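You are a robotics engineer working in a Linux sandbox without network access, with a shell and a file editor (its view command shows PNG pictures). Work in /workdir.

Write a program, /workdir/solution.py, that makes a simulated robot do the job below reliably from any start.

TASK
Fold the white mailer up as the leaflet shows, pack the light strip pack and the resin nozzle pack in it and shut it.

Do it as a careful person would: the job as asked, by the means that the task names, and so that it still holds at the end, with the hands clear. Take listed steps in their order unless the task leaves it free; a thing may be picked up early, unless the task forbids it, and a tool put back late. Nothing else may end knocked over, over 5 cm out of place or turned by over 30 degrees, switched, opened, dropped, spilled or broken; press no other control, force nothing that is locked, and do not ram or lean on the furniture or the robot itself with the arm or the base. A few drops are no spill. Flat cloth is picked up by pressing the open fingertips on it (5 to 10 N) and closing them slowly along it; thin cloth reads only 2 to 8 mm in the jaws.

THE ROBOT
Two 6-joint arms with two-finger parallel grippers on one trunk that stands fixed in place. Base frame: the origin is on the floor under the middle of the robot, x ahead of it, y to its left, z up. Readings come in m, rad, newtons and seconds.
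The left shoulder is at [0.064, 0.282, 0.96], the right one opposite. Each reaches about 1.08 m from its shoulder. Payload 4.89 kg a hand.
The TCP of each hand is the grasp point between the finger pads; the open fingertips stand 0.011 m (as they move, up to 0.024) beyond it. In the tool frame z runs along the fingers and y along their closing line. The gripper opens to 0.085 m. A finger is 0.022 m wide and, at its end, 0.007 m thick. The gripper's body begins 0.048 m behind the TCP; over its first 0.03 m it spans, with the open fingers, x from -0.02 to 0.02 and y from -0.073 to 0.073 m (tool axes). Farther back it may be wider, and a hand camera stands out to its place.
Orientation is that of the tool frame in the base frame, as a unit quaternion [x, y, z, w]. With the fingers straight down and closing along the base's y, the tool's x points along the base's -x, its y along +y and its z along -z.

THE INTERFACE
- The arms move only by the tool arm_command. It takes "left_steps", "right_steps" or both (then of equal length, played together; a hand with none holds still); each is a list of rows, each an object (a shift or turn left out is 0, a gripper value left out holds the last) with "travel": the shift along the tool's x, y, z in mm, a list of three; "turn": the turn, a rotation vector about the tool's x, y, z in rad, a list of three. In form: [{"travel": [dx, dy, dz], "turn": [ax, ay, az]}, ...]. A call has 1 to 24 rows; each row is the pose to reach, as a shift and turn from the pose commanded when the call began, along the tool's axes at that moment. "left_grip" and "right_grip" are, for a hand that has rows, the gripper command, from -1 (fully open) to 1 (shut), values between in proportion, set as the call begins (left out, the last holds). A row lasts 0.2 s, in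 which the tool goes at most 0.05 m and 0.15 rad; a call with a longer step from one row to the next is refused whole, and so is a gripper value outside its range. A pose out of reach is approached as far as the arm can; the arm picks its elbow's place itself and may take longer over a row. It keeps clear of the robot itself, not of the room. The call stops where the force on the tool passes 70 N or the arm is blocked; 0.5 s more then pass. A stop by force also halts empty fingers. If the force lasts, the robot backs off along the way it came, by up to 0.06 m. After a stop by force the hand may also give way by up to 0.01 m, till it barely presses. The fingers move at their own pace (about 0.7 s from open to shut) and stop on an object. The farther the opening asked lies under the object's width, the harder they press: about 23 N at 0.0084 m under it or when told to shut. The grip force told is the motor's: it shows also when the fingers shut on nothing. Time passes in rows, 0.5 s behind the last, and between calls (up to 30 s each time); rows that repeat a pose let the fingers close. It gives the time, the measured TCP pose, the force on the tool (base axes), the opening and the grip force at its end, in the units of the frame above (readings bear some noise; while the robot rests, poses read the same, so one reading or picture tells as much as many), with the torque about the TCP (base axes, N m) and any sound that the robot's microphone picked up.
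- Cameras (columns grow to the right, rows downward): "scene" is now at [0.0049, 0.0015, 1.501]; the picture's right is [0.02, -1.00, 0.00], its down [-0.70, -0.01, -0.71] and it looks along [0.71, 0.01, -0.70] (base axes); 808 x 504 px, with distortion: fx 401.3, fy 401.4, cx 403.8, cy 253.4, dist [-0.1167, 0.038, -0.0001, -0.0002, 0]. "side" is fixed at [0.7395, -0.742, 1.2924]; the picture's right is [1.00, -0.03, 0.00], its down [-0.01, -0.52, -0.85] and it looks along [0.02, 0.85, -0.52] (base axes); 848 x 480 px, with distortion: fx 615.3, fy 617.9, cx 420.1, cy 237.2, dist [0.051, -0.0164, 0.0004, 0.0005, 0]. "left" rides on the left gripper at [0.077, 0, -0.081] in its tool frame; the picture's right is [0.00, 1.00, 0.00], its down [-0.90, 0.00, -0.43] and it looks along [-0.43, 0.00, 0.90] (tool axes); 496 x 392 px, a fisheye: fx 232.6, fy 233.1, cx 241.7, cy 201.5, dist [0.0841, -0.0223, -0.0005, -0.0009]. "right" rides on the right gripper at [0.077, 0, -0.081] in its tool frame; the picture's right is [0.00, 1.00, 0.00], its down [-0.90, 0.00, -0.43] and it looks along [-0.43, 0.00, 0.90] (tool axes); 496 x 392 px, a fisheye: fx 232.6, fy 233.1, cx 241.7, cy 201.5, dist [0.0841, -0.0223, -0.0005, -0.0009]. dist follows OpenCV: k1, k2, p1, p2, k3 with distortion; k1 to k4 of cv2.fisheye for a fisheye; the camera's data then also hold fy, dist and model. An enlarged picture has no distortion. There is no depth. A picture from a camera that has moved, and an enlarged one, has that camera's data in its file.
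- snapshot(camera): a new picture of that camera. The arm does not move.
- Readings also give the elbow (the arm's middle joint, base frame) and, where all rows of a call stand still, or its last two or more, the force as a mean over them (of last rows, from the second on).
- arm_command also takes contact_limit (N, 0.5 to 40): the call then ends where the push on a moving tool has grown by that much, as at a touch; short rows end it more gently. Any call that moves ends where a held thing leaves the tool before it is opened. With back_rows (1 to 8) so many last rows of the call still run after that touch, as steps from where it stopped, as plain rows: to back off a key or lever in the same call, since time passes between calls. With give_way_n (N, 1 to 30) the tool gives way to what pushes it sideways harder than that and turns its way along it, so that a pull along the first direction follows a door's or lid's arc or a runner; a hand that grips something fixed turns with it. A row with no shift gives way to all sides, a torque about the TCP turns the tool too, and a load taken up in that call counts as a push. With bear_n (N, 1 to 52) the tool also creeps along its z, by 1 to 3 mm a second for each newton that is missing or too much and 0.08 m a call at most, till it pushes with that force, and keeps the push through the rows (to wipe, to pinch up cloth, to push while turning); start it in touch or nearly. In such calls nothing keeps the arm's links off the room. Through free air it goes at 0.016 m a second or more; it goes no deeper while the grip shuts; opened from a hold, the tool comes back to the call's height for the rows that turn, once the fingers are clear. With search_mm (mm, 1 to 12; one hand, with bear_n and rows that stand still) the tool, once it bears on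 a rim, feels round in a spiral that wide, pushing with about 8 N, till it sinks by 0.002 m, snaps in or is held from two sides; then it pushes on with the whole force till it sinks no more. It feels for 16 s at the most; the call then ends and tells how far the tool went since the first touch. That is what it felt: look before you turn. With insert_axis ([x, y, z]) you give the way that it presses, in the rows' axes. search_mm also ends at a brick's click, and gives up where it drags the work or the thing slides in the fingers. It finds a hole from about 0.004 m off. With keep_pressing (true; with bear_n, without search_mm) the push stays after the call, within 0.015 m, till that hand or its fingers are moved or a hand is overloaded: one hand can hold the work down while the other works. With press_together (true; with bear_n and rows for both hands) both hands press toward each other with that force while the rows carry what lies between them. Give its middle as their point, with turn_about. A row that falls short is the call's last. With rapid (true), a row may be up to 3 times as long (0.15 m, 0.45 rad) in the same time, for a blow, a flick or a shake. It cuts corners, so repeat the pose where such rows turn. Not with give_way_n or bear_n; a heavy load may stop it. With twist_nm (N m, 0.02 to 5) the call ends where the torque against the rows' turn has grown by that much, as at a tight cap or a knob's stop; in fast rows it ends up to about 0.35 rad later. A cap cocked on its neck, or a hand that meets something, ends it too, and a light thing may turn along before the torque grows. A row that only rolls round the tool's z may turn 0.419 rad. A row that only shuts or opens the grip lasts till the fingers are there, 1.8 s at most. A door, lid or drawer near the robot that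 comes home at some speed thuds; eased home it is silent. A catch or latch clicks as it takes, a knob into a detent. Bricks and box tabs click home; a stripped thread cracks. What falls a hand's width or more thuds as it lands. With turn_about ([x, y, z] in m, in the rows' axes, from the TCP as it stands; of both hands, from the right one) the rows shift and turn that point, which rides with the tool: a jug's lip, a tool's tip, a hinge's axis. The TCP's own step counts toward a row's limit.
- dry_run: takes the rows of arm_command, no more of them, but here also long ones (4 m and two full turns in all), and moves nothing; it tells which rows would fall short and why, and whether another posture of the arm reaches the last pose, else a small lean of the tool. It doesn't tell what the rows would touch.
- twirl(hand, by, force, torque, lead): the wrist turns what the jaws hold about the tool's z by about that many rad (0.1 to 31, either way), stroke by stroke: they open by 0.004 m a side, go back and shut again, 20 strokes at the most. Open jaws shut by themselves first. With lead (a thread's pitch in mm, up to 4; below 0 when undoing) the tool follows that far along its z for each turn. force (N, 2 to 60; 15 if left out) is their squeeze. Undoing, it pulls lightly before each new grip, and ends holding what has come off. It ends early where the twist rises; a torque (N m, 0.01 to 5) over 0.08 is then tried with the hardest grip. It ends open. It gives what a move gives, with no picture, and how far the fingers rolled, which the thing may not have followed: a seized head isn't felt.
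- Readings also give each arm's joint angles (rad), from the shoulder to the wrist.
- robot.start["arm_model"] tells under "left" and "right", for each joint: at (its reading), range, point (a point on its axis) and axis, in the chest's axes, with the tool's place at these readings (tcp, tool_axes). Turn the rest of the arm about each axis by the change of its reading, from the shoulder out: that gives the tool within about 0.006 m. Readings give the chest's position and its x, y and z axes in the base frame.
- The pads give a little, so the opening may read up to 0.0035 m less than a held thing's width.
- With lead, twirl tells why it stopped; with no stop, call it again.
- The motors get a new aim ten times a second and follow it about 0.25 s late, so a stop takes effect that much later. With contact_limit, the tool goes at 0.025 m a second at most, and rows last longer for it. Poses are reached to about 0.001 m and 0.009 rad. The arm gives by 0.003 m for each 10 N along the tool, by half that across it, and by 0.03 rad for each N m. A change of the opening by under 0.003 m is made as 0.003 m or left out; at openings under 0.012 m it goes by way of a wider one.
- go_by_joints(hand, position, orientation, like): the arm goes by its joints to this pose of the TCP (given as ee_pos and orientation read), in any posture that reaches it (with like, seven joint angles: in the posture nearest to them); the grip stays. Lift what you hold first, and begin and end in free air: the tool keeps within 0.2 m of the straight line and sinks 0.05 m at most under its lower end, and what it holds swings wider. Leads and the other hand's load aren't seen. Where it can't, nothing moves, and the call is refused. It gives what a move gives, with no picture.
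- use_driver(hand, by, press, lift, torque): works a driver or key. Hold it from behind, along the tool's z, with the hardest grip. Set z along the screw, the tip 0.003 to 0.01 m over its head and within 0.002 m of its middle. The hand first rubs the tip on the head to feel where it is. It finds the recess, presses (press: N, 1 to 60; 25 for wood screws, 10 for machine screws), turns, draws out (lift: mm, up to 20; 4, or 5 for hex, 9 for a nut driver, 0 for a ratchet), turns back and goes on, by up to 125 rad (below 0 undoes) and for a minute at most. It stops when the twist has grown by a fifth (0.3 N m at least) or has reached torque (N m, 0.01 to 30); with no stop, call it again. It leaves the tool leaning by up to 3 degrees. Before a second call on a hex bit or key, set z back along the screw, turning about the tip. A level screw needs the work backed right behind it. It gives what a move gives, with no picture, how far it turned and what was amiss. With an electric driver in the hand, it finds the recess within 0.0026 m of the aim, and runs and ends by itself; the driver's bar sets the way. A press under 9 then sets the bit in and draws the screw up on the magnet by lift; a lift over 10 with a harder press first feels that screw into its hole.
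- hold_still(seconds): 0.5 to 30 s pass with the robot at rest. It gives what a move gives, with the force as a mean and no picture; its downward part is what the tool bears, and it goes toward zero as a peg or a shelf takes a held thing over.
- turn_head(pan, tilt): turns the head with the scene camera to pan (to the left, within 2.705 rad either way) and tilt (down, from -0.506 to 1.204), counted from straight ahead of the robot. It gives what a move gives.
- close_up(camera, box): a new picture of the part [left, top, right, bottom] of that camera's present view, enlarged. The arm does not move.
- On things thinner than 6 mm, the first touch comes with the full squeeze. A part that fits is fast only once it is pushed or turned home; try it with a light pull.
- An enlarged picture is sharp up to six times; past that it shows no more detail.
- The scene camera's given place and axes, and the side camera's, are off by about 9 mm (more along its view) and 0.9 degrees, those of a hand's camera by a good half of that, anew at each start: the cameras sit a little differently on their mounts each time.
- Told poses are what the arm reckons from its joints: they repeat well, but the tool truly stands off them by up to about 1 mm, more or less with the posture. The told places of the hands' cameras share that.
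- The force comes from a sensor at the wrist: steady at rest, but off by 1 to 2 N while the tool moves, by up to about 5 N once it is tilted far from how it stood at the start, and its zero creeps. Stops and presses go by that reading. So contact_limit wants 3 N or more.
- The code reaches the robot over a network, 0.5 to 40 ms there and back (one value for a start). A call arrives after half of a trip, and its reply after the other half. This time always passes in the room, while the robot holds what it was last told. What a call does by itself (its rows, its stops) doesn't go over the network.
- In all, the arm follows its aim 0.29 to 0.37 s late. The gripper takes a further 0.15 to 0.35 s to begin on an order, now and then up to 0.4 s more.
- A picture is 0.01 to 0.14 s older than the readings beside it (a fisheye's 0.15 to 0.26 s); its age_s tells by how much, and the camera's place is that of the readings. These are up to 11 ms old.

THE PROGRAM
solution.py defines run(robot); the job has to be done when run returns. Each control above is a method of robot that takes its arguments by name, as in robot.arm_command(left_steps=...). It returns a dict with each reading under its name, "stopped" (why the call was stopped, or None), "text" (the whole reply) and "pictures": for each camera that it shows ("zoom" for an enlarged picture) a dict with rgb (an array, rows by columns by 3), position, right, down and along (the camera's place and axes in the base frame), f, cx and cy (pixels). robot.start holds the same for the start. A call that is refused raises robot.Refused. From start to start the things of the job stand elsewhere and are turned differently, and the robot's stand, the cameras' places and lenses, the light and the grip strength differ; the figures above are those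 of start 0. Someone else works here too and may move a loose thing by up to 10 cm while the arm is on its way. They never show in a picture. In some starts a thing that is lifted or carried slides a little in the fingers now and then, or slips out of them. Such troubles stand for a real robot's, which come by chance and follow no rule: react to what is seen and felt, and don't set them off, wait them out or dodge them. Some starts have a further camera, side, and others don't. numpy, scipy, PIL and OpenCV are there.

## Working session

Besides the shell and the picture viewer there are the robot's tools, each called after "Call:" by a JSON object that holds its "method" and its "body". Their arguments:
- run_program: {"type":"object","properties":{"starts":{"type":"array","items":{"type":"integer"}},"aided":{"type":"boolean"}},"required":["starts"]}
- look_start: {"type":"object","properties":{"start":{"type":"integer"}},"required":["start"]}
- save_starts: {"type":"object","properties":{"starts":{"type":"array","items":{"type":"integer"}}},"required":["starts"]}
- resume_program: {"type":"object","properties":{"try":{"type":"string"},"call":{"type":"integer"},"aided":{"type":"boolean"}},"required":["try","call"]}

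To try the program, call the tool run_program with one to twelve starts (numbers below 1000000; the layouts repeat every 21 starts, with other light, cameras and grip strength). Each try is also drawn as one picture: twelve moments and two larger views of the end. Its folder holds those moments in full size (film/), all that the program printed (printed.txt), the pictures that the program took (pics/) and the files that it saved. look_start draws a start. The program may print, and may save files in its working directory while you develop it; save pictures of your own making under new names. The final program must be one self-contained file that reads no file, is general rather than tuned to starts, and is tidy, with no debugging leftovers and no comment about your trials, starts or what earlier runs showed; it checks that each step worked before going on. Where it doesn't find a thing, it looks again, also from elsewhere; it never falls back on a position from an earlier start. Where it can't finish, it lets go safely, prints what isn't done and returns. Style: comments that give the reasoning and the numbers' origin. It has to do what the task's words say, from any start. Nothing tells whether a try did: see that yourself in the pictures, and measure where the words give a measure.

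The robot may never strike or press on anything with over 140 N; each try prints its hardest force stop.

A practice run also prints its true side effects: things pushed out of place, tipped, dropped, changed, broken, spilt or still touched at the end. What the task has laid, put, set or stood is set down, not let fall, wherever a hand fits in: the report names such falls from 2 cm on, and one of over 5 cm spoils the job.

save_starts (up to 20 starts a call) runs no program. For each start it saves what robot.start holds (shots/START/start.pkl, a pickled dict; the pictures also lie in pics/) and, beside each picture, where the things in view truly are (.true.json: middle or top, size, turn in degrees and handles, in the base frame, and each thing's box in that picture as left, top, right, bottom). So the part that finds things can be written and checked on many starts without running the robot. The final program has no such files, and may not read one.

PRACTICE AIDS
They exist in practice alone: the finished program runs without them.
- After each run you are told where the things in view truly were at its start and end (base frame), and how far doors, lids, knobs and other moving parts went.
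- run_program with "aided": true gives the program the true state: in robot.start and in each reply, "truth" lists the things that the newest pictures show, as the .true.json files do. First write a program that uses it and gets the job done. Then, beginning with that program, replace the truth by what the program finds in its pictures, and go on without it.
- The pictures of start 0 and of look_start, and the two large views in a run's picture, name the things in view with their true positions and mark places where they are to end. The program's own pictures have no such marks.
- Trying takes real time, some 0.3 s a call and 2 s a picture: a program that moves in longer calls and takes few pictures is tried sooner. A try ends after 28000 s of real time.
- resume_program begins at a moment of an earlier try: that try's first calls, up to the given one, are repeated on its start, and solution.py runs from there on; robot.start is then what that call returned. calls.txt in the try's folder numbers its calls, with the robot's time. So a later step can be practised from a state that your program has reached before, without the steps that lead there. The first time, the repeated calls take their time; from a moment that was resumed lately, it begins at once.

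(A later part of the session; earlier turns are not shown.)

```bash
cd /workdir && sed -n 300,572p src/c_bench.py
```

```text
        def rooms(frame):
            off_mat = table.left - 4 - table.local(frame.point(lying))[:, 1].max()
            for way in ways:
                pressed = [np.multiply(hold.point, (-side, 1, 0)) for side, _, hold in way if hold]
                room = min(off_mat, 5 * (table.inside(frame.point([-7 * V, *pressed, *carried])) - 10))
                yield room if room < 0 else min(room, self.arm_room(frame, way))

        def best_place():
            """The place nearest to square, by the edge and next to the mat that has 20 mm of room, else the roomiest."""
            grid = product([0] if skew else range(0, 101, 20), range(-135, 400, 15), [0] if skew else range(-75, 76, 15))
            best = 0, None
            for ahead, aside, swing in sorted(grid, key=lambda row: np.abs(row) @ (0.5, 1, 4)):
                frame = table.place(table.front + EDGE + ahead, table.left - 238 - aside, swing)
                best = max(best, (max(rooms(frame)), frame), key=lambda pair: pair[0])
                if best[0] > 20:
                    break
            if best[1] is None:
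                raise Trouble("there is no place on the table where both arms can do this")
            note('  goal', (table.local(best[1].origin) - [table.front, table.left, 0])[:2], round(best[1].yaw - table.yaw + 90), np.array(list(rooms(best[1]))))  #dev
            return best[1]

        goal = None
        for _ in range(12):
            planned = self.box
            self.survey()
            lying = np.vstack(Mailer(Frame(0 * Z, 0), self.folds).outlines())
            lying = lying[lying[:, 2] < 10]
            room = np.array(list(rooms(self.box)))
            at_edge = self.box.near(table.place(table.front + EDGE, table.local(self.box.origin)[1]), 3.5, skew or 0)
            if room.max() > 0 and (at_edge or not skew):
                note('  station', (table.local(self.box.origin) - [table.front, table.left, 0])[:2], '%.1f' % wrap(self.box.yaw - table.yaw + 90), room)  #dev
                return np.minimum(room, 8).argmax()
            if goal is None:
                goal, planned = best_place(), self.box
            # Even on a short way the card lags up to 6 mm and 2 degrees behind the hand: the next move allows for it.
            self.shift(Frame(goal.origin + np.clip(planned.origin - self.box.origin, -6, 6),
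                             goal.yaw + np.clip(wrap(planned.yaw - self.box.yaw), -2, 2)))
        raise Trouble("the mailer does not follow the hand")

    # ---- shifting the mailer

    def shift(self, goal):
        """One move toward this place, or of a pack that is in the way."""
        if self.folds["back"] > 60:
            ends = [np.r_[frame.point(-54 * V), self.box.yaw + wrap(frame.yaw - self.box.yaw)] for frame in (self.box, goal)]
            if not self.clear_packs([frame_at(row, -54 * V) for row in np.linspace(*ends, 20)]):
                self.slide(goal)
            return
        ways = self.ways_to(goal)
        if self.clear_packs([frame_at(row, self.grip_point()) for row in np.vstack(ways)]):
            return
        # How far a wide turn came out has to be seen before the mailer goes near the edge.
        self.drag(np.vstack(ways[:2] if abs(wrap(goal.yaw - self.box.yaw)) > 10 else ways))

    def handiest(self, stages, frames):
        """The first of these stages for which the arm has room in all the frames, else the least cramped."""
        return max(stages, key=lambda stage: min(20, *(self.arm_room(frame, [stage]) for frame in frames)))

    def slide(self, goal):
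        """The standing front wall is a handle: pinched by its middle, the box goes just where the hand goes."""
        c, s = cos_sin(self.folds["front"])
        grips = [Stage(side, [tips_at((0, -54 - height * c, 1.4 + height * s),
                                      attitude(back=self.folds["front"] - 90, spin=90) @ turn(V, lean))
                              for height in (30, 95)], None)
                 for lean in (0, 27, -27) for side in (self.lead, -self.lead)]
        side, (grip, above), _ = self.handiest(grips, (self.box, goal))
        self.approach(side, above, 30, 120)
        self.feel_to(side, grip, 8)
        self.pinch(side, "front wall")
        self.box = goal
        self.go(side, grip, step=12, still=2)
        self.go(side, opening=30, still=4)
        self.go(side, above, shifted(above, (120, 0, 50)), step=25)
        self.park(side)

    def grip_point(self):
        return BLANK_MIDDLE if self.flat() else BASE_HOLD.point[1] * V

    def ways_to(self, goal):
        """Three ways, as rows of x, y, z (of the grip point) and yaw: to where it can turn, the turn, and the rest.

        On the spot, the table holds the wide card against turning better than two fingertips turn it.
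        Once the card slides, little of that friction is left: so it is turned while it goes in circles.
        """
        def line(a, b):
            return np.linspace(a, b, 2 + int(np.linalg.norm((b - a)[:2]) / 20))

        table, swing = self.table, wrap(goal.yaw - self.box.yaw)
        start = np.r_[self.box.point(self.grip_point()), self.box.yaw]
        end = goal.point(self.grip_point())
        pivot = start.copy()
        if self.flat() and (abs(swing) > 10 or abs(goal.local(start[:3])[0]) > 30):
            # Here the blank is off the mat, the table carries it all round, and the leaflet's foot is out of its way.
            point = table.point((min(table.front + 185, table.back - 280), table.local(end)[1], 0))
            beyond = max(np.linalg.norm(from_shoulder(self.lead, point)) - 905, 0)
            pivot[:3] = point - 1.2 * beyond * table.axes[:, 0]
        circles = int(np.ceil((abs(swing) - 0.7) / 12))
        turning = [pivot]
        for t in np.linspace(0, 1, 12 * circles + 1)[1:]:
            c, s = cos_sin(135 + 360 * circles * t)
            turning.append(pivot + np.r_[table.axes @ (14 + 20 * c, -14 + 20 * s, 0), swing * t])
        return line(start, pivot), np.array(turning), line(turning[-1], np.r_[end, turning[-1][3]])

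    def drag(self, way):
        """Slides the mailer under two fingertips: rubber grips the card better than the card grips the table."""
        # The wrist has room for 84 degrees of the card's turn, half on each side of straight ahead.
        way = way[np.abs(way[:, 3] - way[0, 3]) <= 84]
        # The pads creep: the card follows by 94 % of the way and two thirds of the turn. The arm gives by 2 mm.
        hand_way = way[0] + (way - way[0]) * [1.06, 1.06, 1, 1.5]
        hand_way[-1, :2] += 2 * unit(way[-1, :2] - way[-2, :2])
        frames = [frame_at(row, self.grip_point()) for row in hand_way]

        def hold(side):
            if not self.flat():
                return BASE_HOLD
            ahead = bearing(side, hand_way[:, :3].mean(0)) - 90 - (hand_way[0, 3] + hand_way[-1, 3]) / 2
            return Hold(BLANK_MIDDLE + CARD * Z, turn(Z, side * wrap(ahead)) @ attitude(back=-15), 85)

        side = self.handiest([Stage(side, [held(hold(side))], None) for side in (self.lead, -self.lead)], frames).side
        if self.flat():
            self.hold(side, hold(side), 14, height=110)
        else:
            self.press_base(side, 14)
        pose = self.here(side)
        self.bear(side, 14, *[self.box.local_pose(frame.pose(pose, side), side) for frame in frames], step=13, still=3)
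        self.box = frame_at(way[-1], self.grip_point())
        self.let_go(side, (0, 0, 70))
        self.park(side)

    # ---- handling the packs

    def find_pack(self, name):
        """The pack's frame, v along it. The head looks first, then the hand from above."""
        table, height = self.table, self.box.origin[2]
        for misfit, pack in find_packs(self.eyes.zoom(table.corners), name, self.eyes.greys["scene"], height):
            if misfit < 3 and table.inside(pack.origin) > -40:
                return pack
        places = [self.loose[name].origin] if name in self.loose else []
        for place in places + [table.point((table.front + ahead, table.right + 170, 0)) for ahead in (100, 280)]:
            self.travel(self.lead, self.over(self.lead, place, 180), 85, height=260)
            pack = self.pack_under_hand(name, height)
            if pack and table.inside(pack.origin) > -40:
                return pack
        raise Trouble(f"the {name} is not to be seen")

    def pack_under_hand(self, name, height):
        side = self.lead
        self.go(side, still=1)
        camera = self.eyes.shot(HAND[side])
        # Near the pack, the fingers shine in its colour.
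        for y in np.outer((1, -1), self.hands.opening(side) / 2 + np.array([-4, 14])):
            paint_block(camera, camera.picture["rgb"], self.hands.pose(side), (-14, 14), y, (-20, 24), (0, 0, 0))
        found = find_packs(camera, name, self.eyes.greys[HAND[side]], height)
        self.pack_seen(camera, name, height, found)  #dev
        return found[0][1] if found and found[0][0] < 3 else None

    def over_pack(self, pack, z):
        """The pose with the fingertips z above the pack's underside.

        The hand leans 15 degrees along the pack, as it must in the box to clear the lid. An upright
        hand reaches 900 mm, and 4.7 mm more for each degree that it leans: far off it leans sideways, too.
        """
        side = self.lead
        outward = from_shoulder(side, pack.origin)
        across, along, _ = unit(outward) @ pack.axes
        lacking = np.linalg.norm(outward) - 875 - 4.7 * 15 * along
        out = -side * np.sign(across) * np.clip(lacking / 4.7 / max(abs(across), 0.3), 0, 10)
        return self.box.local_pose(pack.pose(tips_at((0, 3, z), attitude(out=out, back=-15), 48), side), side)

    def pick(self, name, pack):
        side = self.lead
        yaw = bearing(side, pack.origin) - 90
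        pack = Frame(pack.origin, yaw + wrap(pack.yaw - yaw, 180))
        # The hand's own pictures are the more exact, and show whether the pack is still there on the way down.
        heights, clear = [65, 30], 110 if self.flat() else 260
        for _ in range(8):
            aimed = pack
            self.travel(side, self.over_pack(aimed, heights[0]), 66, height=clear)
            pack = self.pack_under_hand(name, aimed.origin[2])
            if pack is None:
                raise Trouble(f"the {name} is not where it was")
            pack = Frame(pack.origin, aimed.yaw + wrap(pack.yaw - aimed.yaw, 180))
            heights, clear = (heights[1:], 0) if pack.near(aimed, 12, 10) else ([65, 30], 110)
            if not heights:
                break
        else:
            raise Trouble(f"the {name} does not stay in its place")
        self.go(side, self.over_pack(pack, 25), step=15)
        lowest = self.over_pack(pack, 9)
        if self.go(side, lowest, step=4, contact_limit=7) or self.short_of(side, lowest) > 3:
            raise Trouble(f"the fingers find no room beside the {name}")
        # Each millimetre adds 2 to 6 N. 4 N carry the carton, a full squeeze crushes it. The jaws make
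        # no steps under 3 mm, so they open in between.
        for opening in range(46, 39, -1):
            self.go(side, opening=opening, still=6)
            self.log('grip %.1f %.1f' % (self.hands.opening(side), self.hands.read(side, 'grip_force')), side)  #dev
            if self.hands.read(side, "grip_force") > 3.8:
                break
            self.go(side, opening=52, still=4)
        else:
            raise Trouble(f"the {name} is not in the jaws")
        self.hands.carrying = True
        self.carry(self.here(side, (0, 0, 24)), step=8)

    def carry(self, *poses, step=20):
        self.go(self.lead, *poses, step=step)
        if self.hands.read(self.lead, "grip_force") < 1:
            raise Trouble("the pack has slipped out of the jaws")

    def set_down(self):
        """Lowers the pack till it stands on something, and lets go. A touch high up has to be felt twice."""
        side = self.lead
        point, axes = self.here(side)
        lowest = np.r_[point[:2], 6 + tip_depth(48) * -axes[2, 2]], axes
        for _ in range(2):
            if not self.go(side, lowest, step=4, contact_limit=5) or self.here(side)[0][2] < lowest[0][2] + 8:
                break
        self.hands.carrying = False
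        self.go(side, opening=54, still=4)
        self.go(side, (np.r_[point[:2], 110], axes), step=12)

    def clear_packs(self, way):
        """Moves a pack aside that lies in the mailer's way, or where the hands will work. True if it did."""
        if self.flat():
            self.loose = {name: self.find_pack(name) for name in PACKS}
        table, goal = self.table, way[-1]
        # Where the right arm hardly reaches the table, the box will have to go to meet it all along the edge.
        strip = 260 * (self.lead == LEFT)
        edges = Mailer(Frame(0 * Z, 0), self.folds).edge_points(0 * EDGE_PANEL)[EDGE_CUT] * (1, 1, 0)
        now, swept = cKDTree(way[0].point(edges)), cKDTree(np.vstack([frame.point(edges) for frame in way]))

        def room(pack):
            """The flat side flaps end at u = 213 mm, and a hand that leans outward needs 25 mm more."""
            rim = pack.point(PACK_RIM)
            # A pack that the mailer only leaves behind may lie as close as it likes.
            needed = min(20, now.query(rim)[0].min() - 2)
            return min(swept.query(rim)[0].min() - needed, (np.abs(goal.local(rim)) - (238, 200, np.inf)).max(1).min(),
                       table.local(rim)[:, 0].min() - table.front - strip if strip else np.inf)

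        in_way = [name for name, pack in self.loose.items() if room(pack) < 0]
        if not in_way:
            return False
        spots = [table.place(x, y) for x in np.arange(table.front + 60, table.back - 60, 10)
                 for y in np.arange(table.right + 42, table.left - 388, 10)]
        spots = [spot for spot in spots if np.linalg.norm(from_shoulder(self.lead, spot.origin)) < 900
                 and room(spot) > 10 and swept.query(spot.point(PACK_RIM))[0].min() > 30]
        for name in sorted(in_way, key=lambda name: table.local(self.loose[name].origin)[1]):
            free = [spot for spot in spots
                    if not any(crowded(spot, pack) for other, pack in self.loose.items() if other != name)]
            if free:
                pack = self.loose[name]
                spot = min(free, key=lambda spot: np.linalg.norm(spot.origin - pack.origin) - 3 * min(room(spot), 20))
                if strip:
                    corner = table.point((table.back - 90, table.right, 0))
                    spot = min(free, key=lambda spot: np.linalg.norm((spot.origin - corner) @ table.axes * (3, 1, 0)))
                self.pick(name, pack if self.flat() else self.find_pack(name))
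                self.carry(self.over_pack(spot, 33))
                self.set_down()
                self.loose[name] = spot
                self.park(self.lead)
                return True
        raise Trouble(f"there is no free place for the {in_way[0]}")


def crowded(*packs):
    """Whether two packs leave each other less than 35 mm at the sides, for the fingers, or 20 mm at the ends."""
    return any((np.abs(a.local(b.point(PACK_RIM))[:, :2]) < (59, 62)).all(1).any() for a, b in (packs, packs[::-1]))


def frame_at(row, point):
    """The frame whose `point` lies at a row's x, y and z, turned by the row's yaw."""
    return Frame(row[:3] - turn(Z, row[3]) @ point, row[3])
```

```bash
cd /workdir && sed -n 1,300p src/d_job.py
```

```text
# ------------------------------------------------------------------------------------------------
# The ways of the fingertips. Places follow from the mailer's shape above: the end walls stand at
# v = -54 and 54, the ears hinge at u = 84.8, the side walls at 88.2, the rim is 60.6 high, and the
# upright lid's tuck flap hinges at 164.9. The hands lean so that linkage and camera clear the card,
# the table's edge and the other hand.

LID_HINGE = np.array([0, 54, 60.6])
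ENDS = {"back": 1, "front": -1}
LOW = attitude(out=30, back=-35)

# Where there is a choice, the later holds lean farther, for an arm that is short of reach or of room.
BACK_HOLD = Hold((40, 90, CARD), attitude(out=10, spin=90), 24)
FLAP_HOLDS = (Hold((182, 12, CARD), attitude(out=5, spin=90), 50), Hold((182, 12, CARD), attitude(out=28, spin=90), 50),
              Hold((181, -5, CARD), turn(Z, 35) @ attitude(back=-25), 40))
FLOOR_HOLDS = Hold((46, -3, CARD), attitude(out=11, spin=90), 24), Hold((12, 22, CARD), attitude(back=-25), 40)
WALL_HOLD = Hold((91, -3, 62), attitude(out=32, spin=90), 70)
TUCK_HOLDS = (Hold((20, 54, 183), attitude(back=-5, spin=90), 0),
              Hold((40, 54, 183), attitude(out=25, back=-5, spin=90), 0))
# Leaning 38 degrees, the palm meets the 62 mm high wall before the fingertips meet the base.
LOCK_HOLD = Hold((84.7, 18, 8), attitude(back=-38), 12)
EAR_TIPS = Hold((86, 8, 22), attitude(back=-33), 0)
# The hand's lean (out, back) under the flat side flap, and at the upright one.
FLAP_LEANS = ((30, -35), (30, -35)), ((-10, -35), (20, -25))
# In the box, the hand leans 15 degrees to clear the lid.
IN_BOX = attitude(back=-15)
WHOLE_BOX = list(product((-80, 80), (-46, 46), [0]))


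def under_edge(u, edge, axes=LOW):
    """Two poses that bring the shut fingers under card that overhangs the table up to v = edge."""
    return [touching(np.array([u, edge + v, -24]), Z, axes) for v in (-20, 12)]


def under_base(angle):
    """Under the flat front wall, with the base turned up about the back wall's crease."""
    c, s = cos_sin(angle)
    return touching(np.array([35, 54 - 152 * c, 1.4 + 152 * s]), s * V + c * Z, LOW)


def on_front(angle):
    c, s = cos_sin(angle)
    return touching(np.array([35, -54 - 45 * c, 1.4 + 45 * s]), s * V + c * Z,
                    attitude(out=30, back=np.interp(angle, (30, 130), (-35, -15))))


def on_back(angle, u=50):
    """The fingers start under the lid's far end, where the gap is widest, and slide down toward the wall."""
    c, s = cos_sin(angle)
    radius = np.interp(angle, (45, 85, 130), (180, 145, 70))
    return touching(np.array([u, 54 + radius * c, 1.4 + radius * s]), -s * V + c * Z,
                    attitude(out=np.interp(angle, (110, 145), (58, 35)),
                             back=np.interp(angle, (30, 70, 100), (-10, 22, 10))))


def on_ear(end, angle):
    c, s = cos_sin(angle)
    radius = np.interp(angle, (70, 110), (42, 36))
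    if end < 0:
        axes = attitude(out=np.interp(angle, (0, 90, 140), (15, 25, 20)),
                        back=np.interp(angle, (0, 90, 140), (-15, -5, 5)))
    else:
        axes = attitude(out=np.interp(angle, (40, 90, 140), (45, 32, 20)),
                        back=np.interp(angle, (0, 40, 90, 140), (12, 8, -7, -17)))
    point, axes = touching(np.array([84.8 + radius * c, end * (54 - radius * s), 10]), -s * U - end * c * V, axes)
    # A push high up would fold the wall instead of the ear: the fingertip runs 3 mm over the card.
    lowest = (point + axes @ [0, 0, tip_depth(0)] + fingertip(0) @ axes.T)[:, 2].min()
    return point + Z * (CARD + 3.2 - lowest), axes


def under_flap(lean, angle):
    """Under the part of the side flap that overhangs the table."""
    c, s = cos_sin(angle)
    (out, last_out), (back, last_back) = zip(*lean)
    return touching(np.array([88.2 + 90 * c, np.interp(angle, (20, 60), (-38, -25)), 1.4 + 90 * s]), -s * U + c * Z,
                    attitude(np.interp(angle, (20, 93), (out, last_out)), np.interp(angle, (50, 93), (back, last_back))))


def on_flap(angle):
    """The inboard finger of the open hand rolls the flap up and over; the other comes to stand outside it.

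    `angle` counts on from the outer wall's 90 degrees through both top creases. The way runs 1.5 mm
    outside the true one, because a wall that is pushed past upright folds the ears in.
    """
    outer, roll = min(angle, 90), max(angle - 90, 0)
    place = np.array([89.7, 10, 1.4])
    for length, slope in ((58.9, outer), (7, outer + roll / 2),
                          (np.interp(roll, (0, 90, 120, 135), (36, 30, 35, 44)), outer + roll)):
        c, s = cos_sin(slope)
        place = place + length * np.array([c, 0, s])
    out = np.interp(angle, (40, 90, 135, 180, 210, 225), (55, 50, 40, 25, 15, 8))
    return touching(place, -s * U + c * Z, attitude(out=out, back=-38), 40)


def inside_lid(angle):
    """On the lid's inner face, `angle` up from lying flat behind the box."""
    c, s = cos_sin(angle)
    return touching(LID_HINGE + [50, 85 * c, 85 * s], s * V - c * Z, attitude(out=25, back=-25))


def on_wing(angle):
    c, s = cos_sin(angle)
    axes = turn(Z, np.interp(angle, (0, 90, 150), (15, -15, -45))) @ attitude(out=65)
    return touching(np.array([77.1 + 36 * c, 54 - 36 * s, 118]), -s * U - c * V, axes)


def on_lid(pose, angle):
    """A pose written for the upright lid, carried along as the lid closes by `angle`."""
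    swing = turn(U, angle)
    return LID_HINGE + swing @ (pose[0] - LID_HINGE), swing @ pose[1]


def tuck_bent(top, angle):
    """The pinching hand tips forward about the crease; the lid leans back 20 degrees to keep the wrist clear."""
    swing = turn(U, angle)
    return on_lid(tips_at((20, 54, 164.9) + swing @ (18 * Z), swing @ TUCK_HOLDS[0].axes), -20 * angle / top)


def on_tuck(lid, tuck, lean, radius=34):
    """The front finger of the hand, open by 34 mm, on the tuck flap's outer face."""
    c, s = cos_sin(lid + tuck)
    hinge = LID_HINGE + turn(U, lid) @ (104.3 * Z)
    return touching(hinge + radius * np.array([0, -s, c]), np.array([0, -c, -s]), attitude(back=lean, spin=90), 34)


def astride(lid):
    """One fingertip on the tuck flap and one on the lid: the corner between them cannot open.

    Held at 114 degrees, the flap passes inside the front wall.
    """
    point, axes = on_tuck(lid, 114, min(0, 38 - lid), 30)
    outside, along_tuck = turn(U, lid) @ V, turn(U, lid + 114) @ Z
    rear = point + axes @ [0, -17, tip_depth(34)]
    gap = (rear - LID_HINGE) @ outside - CARD / 2
    return point - along_tuck * gap / (along_tuck @ outside), axes


def on_top(angle, lean):
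    """The rear finger on the lid, 73 mm from its hinge, and the front one 34 mm nearer the edge."""
    rear = LID_HINGE + turn(U, angle) @ [0, CARD / 2, 73.4]
    return tips_at(rear, attitude(back=lean, spin=90), 34, -17)


# ------------------------------------------------------------------------------------------------
# The job

# A crease of this card springs back by about 60 degrees from the farthest that it was bent (by
# half, if that was less than 120), and by less when it is held there for ten seconds.
SPRING_BACK = 60


class Job(Bench):
    def __init__(self, robot):
        super().__init__(robot)
        self.clicks_before = {}

    def fold(self, crease, bend, top, least, limit):
        """Bends a crease to `top` degrees, and on toward `limit` if it then rests at under `least`."""
        for _ in range(3):
            if self.folds[crease] >= least:
                return
            self.expect({crease: max(top - SPRING_BACK, top / 2)})
            bend(top)
            self.look()
            top = min(top + least + 4 - self.folds[crease], limit)
        if self.folds[crease] < least - 5:
            raise Trouble(f"the {crease} does not stay folded")

    def reach_under(self, side, poses):
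        self.travel(side, poses[0], 0, height=110)
        self.go(side, poses[1], step=15)

    # ---- leaflet, picture 1: the blank lies flat, the lid away from the robot

    def lay_out(self):
        self.park(*HAND)
        if self.table is None:
            self.find_blank()
            from_above = self.calibrate()
            self.table = Table(self.eyes.shot("scene"), from_above, self.box)
        self.end_wall_station()
        # The folding happens here and near here, so this is where the cameras have to be exact.
        self.calibrate()

    # ---- picture 2: front and back wall

    def end_wall_station(self):
        """Brings the front wall over the table's edge. Tells which hand folds the back wall, and the other's hold."""
        under, back = under_edge(35, -113), [on_back(16, 120), *map(on_back, (16, 45, 70, 100, 150))]
        choices = list(product((self.lead, -self.lead), FLAP_HOLDS))
        ways = [[Stage(-side, under + [under_base(40), under_base(75)], BACK_HOLD),
                 Stage(-side, under + [on_front(70), on_front(150), held(hold)], BASE_HOLD),
                 Stage(side, back, hold)] for side, hold in choices]
        self.survey()
        return choices[self.station(ways, skew=2.6 if self.folds["front"] < 75 else None)]

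    def end_walls(self):
        side, hold = self.end_wall_station()
        if self.folds["back"] < 22 and self.folds["front"] < 20:
            self.crease_back(-side)
        if self.folds["back"] < 60:
            self.press_base(side, 28)
            self.fold("front", partial(self.front_wall, -side), 146, 80, 153)
            self.hold(-side, hold, 30)
            self.let_go(side, (0, 0, 60), (100, 0, 100))
        else:
            self.hold(-side, hold, 30)
        self.look()
        # Past 151 degrees the lid would strike the front wall.
        self.fold("back", partial(self.back_wall, side), 145, 80, 151)
        self.let_go(-side, (30, 0, 100))

    def crease_back(self, side):
        """No finger gets under the lid while it lies flat. So the back wall is held down and the overhanging
        front is lifted by 75 degrees: laid down again, the blank keeps its lid 30 degrees up."""
        self.hold(-side, BACK_HOLD, 20)
        self.reach_under(side, under_edge(35, -113))
        self.expect({"back": 31})
        self.go(side, *map(under_base, np.linspace(0, 75, 12)), step=12, still=5)
        self.log('base up', side)  #dev
        self.go(side, *map(under_base, np.linspace(75, 20, 6)), step=20)
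        self.go(side, self.here(side, (0, -45, 0)))
        self.go(side, self.here(side, (120, 0, 60)))
        self.let_go(-side, (0, 0, 140))

    def front_wall(self, side, top):
        self.reach_under(side, under_edge(35, -113))
        self.go(side, *map(on_front, np.linspace(0, 130, 14)), step=8, still=2)
        self.overbend(side, on_front, -1, top)
        self.go(side, self.here(side, (20, -30, 30)), self.here(side, (150, -30, 100)))

    def back_wall(self, side, top):
        self.travel(side, on_back(16, 120), 0)
        self.go(side, on_back(16), step=20)
        self.go(side, *map(on_back, np.linspace(16, 130, 20)), step=12, still=2)
        self.overbend(side, on_back, 1, top)
        self.go(side, self.here(side, (130, 0, 20)))

    def overbend(self, side, push, end, top):
        """Bends a wall on from 130 degrees until the fingertip, as measured, holds it at `top`.

        From 130 degrees on the ears meet the flaps and push back, and the arm gives under that load.
        """
        asked = 130
        for _ in range(5):
            point, axes = self.box.local_pose(self.hands.pose(side), side)
            corners = point + axes @ [0, 0, tip_depth(0)] + fingertip(0) @ axes.T
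            outward, up = end * corners[:, 1] - 54, corners[:, 2] - 1.4
            reached = np.degrees(np.arctan2(up, outward) + 1.4 / np.hypot(up, outward)).max()
            if reached > top - 0.7 or np.linalg.norm(self.hands.force(side)) > 30:
                break
            way = np.linspace(asked, asked + (top - reached) * 1.2, 4)
            self.go(side, *map(push, way[1:]), step=3, still=3)
            asked = way[-1]
        self.log('over %.1f %.1f' % (asked, reached), side)  #dev
        self.hands.wait(12)
        self.go(side, *map(push, np.linspace(asked, 70, 14)), step=15)

    # ---- picture 3: the four ears

    def ear(self, side, end):
        def bend(top):
            # Overbending the wall leaves its ears up to 25 degrees bent back; the fingers come down behind that.
            self.swing(side, push, -48, top, (50, 0, 30), 130)
            self.hands.wait(5)
            self.go(side, *map(push, np.linspace(top, 60, 8)), step=8)
            self.go(side, self.here(side, (60, 0, 50)))

        push = partial(on_ear, ENDS[end])
        poses = [shifted(push(-48), (50, 0, 95)), shifted(push(-48), (50, 0, 30)), *map(push, (-48, 45, 150))]
        self.hold(-side, FLAP_HOLDS[self.station([[Stage(side, poses, hold)] for hold in FLAP_HOLDS])], 30)
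        # From 65 degrees on, the rising side wall pushes an ear the rest of the way.
        self.fold(f"{HAND[side]} {end} ear", bend, 150, 65, 165)
        self.let_go(-side, (30, 0, 100))

    def swing(self, side, push, start, top, offset, height):
        """Comes in by way of `offset`, and takes a small flap round from behind `start` degrees to `top`."""
        self.travel(side, shifted(push(start), offset), 0, height)
        self.go(side, push(start), step=20)
        self.go(side, *map(push, np.linspace(start, 90, 10)), step=6)
        self.go(side, *map(push, np.linspace(90, top, 6)), step=5, still=3)

    # ---- pictures 4 and 5: the side walls go up, roll in over the ears and lock in the base

    def locked(self, side):
        """The tabs cannot be seen in their slots, but they click as they go home."""
        return self.hands.clicks > self.clicks_before.get(side, np.inf)

    def raise_side(self, side):
        """At 43 degrees there is room for the open hand between the flap and the table."""
        def lift(top):
            push = partial(under_flap, lean)
            self.reach_under(side, under_edge(178, -50, push(0)[1]))
            self.go(side, *map(push, np.linspace(0, 50, 6)), step=10)
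            self.go(side, *map(push, np.linspace(50, top, 6)), step=6, still=10)
            self.log('side up', side)  #dev
            self.go(side, *map(push, np.linspace(top, 33, 6)), step=15)
            self.go(side, self.here(side, (40, -50, 0)))
```

```bash
cd /workdir && sed -n 300,590p src/d_job.py
```

```text
        choices = list(zip(FLAP_LEANS, FLOOR_HOLDS)) + list(product(FLAP_LEANS, [WALL_HOLD] * self.locked(-side)))
        ways = [[Stage(side, [*under_edge(178, -50, attitude(*lean[0])), under_flap(lean, 60), under_flap(lean, 96),
                              shifted(under_flap(lean, 33), (40, -50, 0))], hold)] for lean, hold in choices]
        # The finger goes under the flap at u = 178, where each degree of skew takes 3 mm of the overhang.
        lean, hold = choices[self.station(ways, skew=1.5)]
        self.hold(-side, hold, 24)
        self.fold(f"{HAND[side]} wall", lift, 93, 43, 100)
        self.let_go(-side, (0, 0, 60), (130, -20, 110))

    def side_wall(self, side):
        wall, top, inner, *ears = (f"{HAND[side]} {name}" for name in ("wall", "top", "inner", "front ear", "back ear"))
        if not self.locked(side):
            self.survey()
            if self.folds[wall] < 38:
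                self.raise_side(side)
            holds = [FLOOR_HOLDS[0]] + [WALL_HOLD] * self.locked(-side)
            roll = [shifted(on_flap(39), (30, 0, 15)), *map(on_flap, (39, 90, 135, 180, 225)), held(LOCK_HOLD)]
            helping = Stage(-side, [held(EAR_TIPS), inside_lid(108), inside_lid(53)], LOCK_HOLD)
            ways = [[Stage(side, roll, hold), helping] for hold in holds]
            self.hold(-side, holds[self.station(ways, carried=[85 * U, -85 * U])], 24)
            self.expect(dict.fromkeys((wall, top, inner), 50))
            self.unsure.update(ENDS)
            self.roll_side(side)
            self.lock(side)
        if self.locked(side):
            self.folds.update(dict.fromkeys((top, inner, *ears), 90))
            self.unsure -= {top, inner}
            self.expect({wall: 90, "front": 88, "back": 86})
            self.survey()
        if not self.locked(side) or self.folds[wall] < 80:
            raise Trouble(f"the {wall} has not locked")

    def roll_side(self, side):
        self.travel(side, shifted(on_flap(39), (30, 0, 15)), 40, height=170)
        self.go(side, on_flap(39), step=20)
        # The free flap pushes back with 10 N at most.
        caught = self.go(side, *map(on_flap, np.r_[39:90:5j, 90:225:13j]), step=7, still=2, contact_limit=16)
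        self.fine('rolled', side)  #dev
        if caught:
            raise Trouble("the flap does not roll over the ears")

    def lock(self, side):
        """The jaws draw the inner wall upright, and the palm presses the top strip till the tabs click."""
        self.clicks_before[side] = self.hands.clicks
        axes = LOCK_HOLD.axes
        # The inner finger keeps its place behind the card while the hand moves to the wall's middle, u = 84.7.
        self.go(side, tips_at((69.6, 18, 20), axes, 40), step=4, still=2)
        self.go(side, tips_at((79, 18, 19), axes, 22), opening=22, step=3, still=2)
        self.go(side, held(LOCK_HOLD, 14), opening=12, step=3, still=4)
        self.go(side, self.here(side, (0, 0, -15)), step=2, contact_limit=6)
        self.fine('touch', side)  #dev
        self.clamp(side)
        self.bear(side, 25, still=14, keep_pressing=True)
        self.fine('bear', side)  #dev
        self.let_go(-side, (0, 0, 60), (130, -20, 110))
        if not self.locked(side) and not self.locked(-side):
            self.square_walls(-side)
        for force in (32, 40, 46):
            if not self.locked(side):
                self.bear(side, 5, opening=13, still=8)
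                self.clamp(side)
                self.bear(side, force, still=20, keep_pressing=True)
                self.fine('bear', side)  #dev
            if not self.locked(side):
                # Tabs that were drawn too far spring back across their slots.
                self.bear(side, force, opening=13, still=20, keep_pressing=True)
                self.fine('open', side)  #dev
        if self.locked(side) and self.folds["lid"] > -5:
            self.lid_back(-side)
        self.unclamp(side)

    def clamp(self, side):
        """The tabs stand over their slots once the jaws read under 10 mm. A harder grip would only brake the press."""
        asked = 8.7
        for _ in range(4):
            self.go(side, opening=asked, still=7)
            if self.locked(side) or self.hands.opening(side) < 10:
                return
            asked -= self.hands.opening(side) - 9.2

    def square_walls(self, side):
        """End walls that lean outward lift their ears' tips, and these keep the top strip from going down.
        The free hand pinches the two tips on its own side and brings them down: that squares both walls."""
        self.travel(side, tips_at(EAR_TIPS.point + 3 * U, EAR_TIPS.axes, 36), 36, height=130)
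        self.go(side, held(EAR_TIPS), opening=0, step=2, still=5)
        self.go(side, self.here(side, (0, 0, -17)), step=1, contact_limit=12)
        self.fine('ears down', -side)  #dev
        self.unclamp(side)
        self.fine('ears off', -side)  #dev

    def unclamp(self, side):
        self.open_jaws(side, 36)
        self.let_go(side)
        point = np.r_[self.here(side)[0][:2], 130]
        self.go(side, (point, IN_BOX), (point + [110, 0, 20], IN_BOX), step=25)

    def lid_back(self, side):
        """Bends the lid till it rests 10 degrees back, clear of the other flap and of the hands over the box."""
        self.travel(side, inside_lid(108), 0, height=170)
        self.expect({"lid": -10})
        self.go(side, *map(inside_lid, np.linspace(108, 53, 7)), step=10, still=10)
        self.log('lid back', side)  #dev
        self.go(side, inside_lid(85), inside_lid(108), shifted(inside_lid(108), (120, -30, 20)))

    # ---- the packs go in side by side

    def packed(self, name):
        """Whether the head sees the pack's colour through the box's mouth; a pack inside fills a tenth of it."""
        mouth = self.box.point([(-76, -50, 61), (76, -50, 61), (76, 50, 61), (-76, 50, 61)])
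        camera = self.eyes.zoom(mouth)
        inside = np.zeros(camera.picture["rgb"].shape[:2], "u1")
        cv2.fillConvexPoly(inside, camera.project(mouth).astype("i4"), 1)
        share = (coloured(camera, name, self.eyes.greys["scene"]) & inside).sum() / inside.sum()
        note('  share', name, round(share, 3))  #dev
        return share > 0.04

    def pack_in(self, name):
        side = self.lead
        # The packs lie on the table's right part: they come in over the box's right wall. The left hand has its
        # forearm on the box's side, and passes the lid farther off.
        lane = 235 if side == RIGHT else 315
        stops = [tips_at((side * u, -8, z), IN_BOX, 48) for u, z in ((lane, 34), (175, 34), (175, 88))]
        self.station([[Stage(side, stops + [tips_at((u, 5, 9), IN_BOX) for u in (-24, 19)], None)]],
                     carried=WHOLE_BOX + [(lane, -8, 0)])
        if not self.packed(name):
            second = any(self.packed(other) for other in PACKS if other != name)
            if second:
                self.nudge()
            self.pick(name, self.find_pack(name))
            point, axes = self.here(side)
            # Low over the table, so that a slip does no harm: round the lid's wing, and up only beside the wall.
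            self.carry((np.array([side * max(side * point[0], lane), *point[1:]]), axes), *stops[:2])
            self.pack_under_hand(name, self.box.origin[2] + 25)  #dev
            self.look()
            # The linkage is 122 mm wide at the rim's height, the mouth 160: the hand has 20 mm to either side.
            u = -20 if second else 19
            self.carry(self.here(side, (0, 0, 54)), tips_at((u, -8, 88), IN_BOX, 48), tips_at((u, 3, 84), IN_BOX, 48))
            self.feel_to(side, tips_at((u, 5, 42), IN_BOX, 48), 6)
            self.set_down()
            self.pack_under_hand(name, self.box.origin[2] + CARD)  #dev
            self.go(side, tips_at((235, -8, 110), IN_BOX))
            self.survey()
            if not self.packed(name):
                raise Trouble(f"the {name} is not in the box")
        self.loose.pop(name, None)

    def nudge(self):
        """The open hand fits only into the middle of the box, so the first pack is pushed aside.

        It ends at u = 70, short of where the lid's wing comes down.
        """
        side = self.lead
        self.approach(side, tips_at((-24, -5, 80), IN_BOX), 0, 120)
        if not self.go(side, tips_at((-24, 5, 32), IN_BOX), tips_at((-24, 5, 9), IN_BOX), step=4, contact_limit=5):
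            self.go(side, tips_at((10, 5, 9), IN_BOX), step=4, still=2, contact_limit=8)
        self.go(side, self.here(side, (-4, 0, 3)), self.here(side, (-4, 0, 80)), step=15)
        self.go(side, tips_at((235, -8, 110), IN_BOX))
        self.park(side)

    # ---- picture 6: the lid's wings and its tuck flap

    def hold_tuck(self, side, hold):
        """Pinches the tuck flap, stands the lid upright and presses it on the back wall: that holds lid and box."""
        lid = self.folds["back"] + self.folds["lid"] - 90
        way = [(on_lid(held(hold), angle)[0], hold.axes) for angle in np.linspace(lid, 0, 4)]
        self.approach(side, shifted(way[0], (0, 6, 45)), 70, way[0][0][2] + 45)
        self.feel_to(side, way[0], 6)
        self.pinch(side, "tuck flap")
        self.expect({"lid": -2, "tuck": 4})
        self.go(side, *way, step=8)
        self.bear(side, 12, still=6, keep_pressing=True)
        self.look()

    def wings(self, side):
        def bend(top):
            self.swing(side, on_wing, -40, top, (60, 10, 20), 170)
            self.hands.wait(10)
            self.go(side, *map(on_wing, np.linspace(top, 65, 8)), step=8)
            self.go(side, self.here(side, (70, -10, 20)))

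        ways = [[Stage(side, [*map(on_wing, range(-40, 161, 40))], hold)] for hold in TUCK_HOLDS]
        self.hold_tuck(-side, TUCK_HOLDS[self.station(ways)])
        # A wing that rests at under 80 degrees would come down on the side wall.
        self.fold(f"{HAND[side]} wing", bend, 152, 80, 165)
        self.open_jaws(-side, 50)
        self.let_go(-side, (0, 0, 25), (170, -60, 35))
        self.expect({"lid": -5, "tuck": 0})

    def bend_tuck(self, side, top):
        pose = partial(tuck_bent, top)
        self.hold_tuck(side, TUCK_HOLDS[0])
        self.hands.aim[side] = self.hands.pose(side)
        self.expect({"lid": -9, "tuck": top / 2})
        self.go(side, *map(pose, np.linspace(0, top, 12)), step=15)
        self.log('tuck bent', side)  #dev
        self.hands.wait(10)
        self.go(side, *map(pose, np.linspace(top, top - 55, 6)), step=15)
        self.open_jaws(side, 24)
        point, axes = self.here(side)
        self.go(side, (point - 50 * axes[:, 2], axes), step=15)
        self.go(side, self.here(side, (150, 0, 20)))

    # ---- picture 7: shut

    def close(self):
        side = self.lead
        if self.folds["lid"] < 45:
            poses = [(on_lid(held(TUCK_HOLDS[0]), -15)[0], TUCK_HOLDS[0].axes), tuck_bent(100, 50), tuck_bent(100, 100),
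                     on_tuck(-8, 15, -8), *map(astride, (8, 38, 68)), on_top(93, 5)]
            sides = side, -side
            side = sides[self.station([[Stage(side, poses, WALL_HOLD)] for side in sides], carried=WHOLE_BOX)]
            self.hold(-side, WALL_HOLD, 25, height=130)
            # Half a right angle is enough for a fingertip to take the tuck flap from above.
            self.fold("tuck", partial(self.bend_tuck, side), 102, 35, 108)
            self.tuck_in(side)
            self.let_go(-side, (50, 0, 60))
        else:
            self.look()
            self.travel(side, on_top(50, 0), 34)
            self.go(side, on_top(72, 0), on_top(86, 5), step=5)
        # The lid comes to lie on the ears and the front wall at 92 degrees. Held there, its crease sets.
        self.go(side, on_top(93, 5), step=2, contact_limit=15, still=2)
        self.log('lid home', side)  #dev
        self.hands.wait(10)
        self.go(side, self.here(side, (0, 0, 25)), step=5)
        self.go(side, self.here(side, (0, 0, 80)))
        self.park(*HAND)
        self.hands.wait(10)
        self.look()
        if not self.lid_is_down():
            raise Trouble("the lid is not shut")

    def tuck_in(self, side):
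        way = [on_tuck(*row) for row in np.linspace((-8, 15, -8), (8, 114, 0), 10)]
        self.travel(side, way[0], 34, height=240)
        self.expect({"lid": 0, "tuck": 55})
        self.go(side, *way, step=6)
        self.go(side, *map(astride, np.linspace(8, 68, 13)), step=6, still=2)
        self.log('lid 68', side)  #dev
        # At 68 degrees the flap's edge is 10 mm below the rim. The front finger lifts off, the rear one goes on.
        self.go(side, *[on_top(*pair) for pair in np.linspace((68, -30), (72, 0), 5)], step=5, still=2)
        self.go(side, *[on_top(*pair) for pair in np.linspace((72, 0), (86, 5), 4)], step=5, still=2)
        self.folds.update({"lid": 90, "tuck": 90})
        self.unsure.clear()

    def lid_is_down(self):
        """A lid that stands 4 degrees open shows the shaded tuck flap where its own front strip should be."""
        strips = self.box.point([[(u, v, 62) for u in range(-60, 61, 10)] for v in (0, -45)])
        camera = self.eyes.zoom(np.vstack(strips))
        middle, front = np.median(camera.whiteness(camera.project(strips)), axis=1)
        note('  lid', middle, front)  #dev
        return front > 0.88 * middle and not any(map(self.packed, PACKS))

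    def steps(self):
        def both(name, step, first):
            return [(name.format(HAND[side]), partial(step, side)) for side in (first, -first)]

        return [("lay the blank at the table's edge", self.lay_out),
                ("fold the front and back walls", self.end_walls),
                *[(f"fold the {HAND[side]} {end} ear", partial(self.ear, side, end)) for side in HAND for end in ENDS],
                *both("fold and lock the {} wall", self.side_wall, -self.lead),
                *[(f"pack the {name}", partial(self.pack_in, name)) for name in PACKS],
                *both("fold the lid's {} wing", self.wings, RIGHT),
                ("shut the lid", self.close)]


def run(robot):
    """Each step begins by looking and skips what is done, so after a trouble it is simply tried again."""
    job = Job(robot)
    steps, troubles = job.steps(), 0
    steps = job.resumed(steps)  #dev
    while steps:
        name, step = steps[0]
        try:
            job.begins(name)  #dev
            step()
            steps, troubles = steps[1:], 0
        except Trouble as trouble:
            troubles += 1
            print(f"While trying to {name}: {trouble}.")
            job.troubled()  #dev
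            job.withdraw()
            if troubles > 3:
                print("Not done:", "; ".join(name for name, _ in steps))
                return
    print("The mailer is folded, packed and shut.")
```

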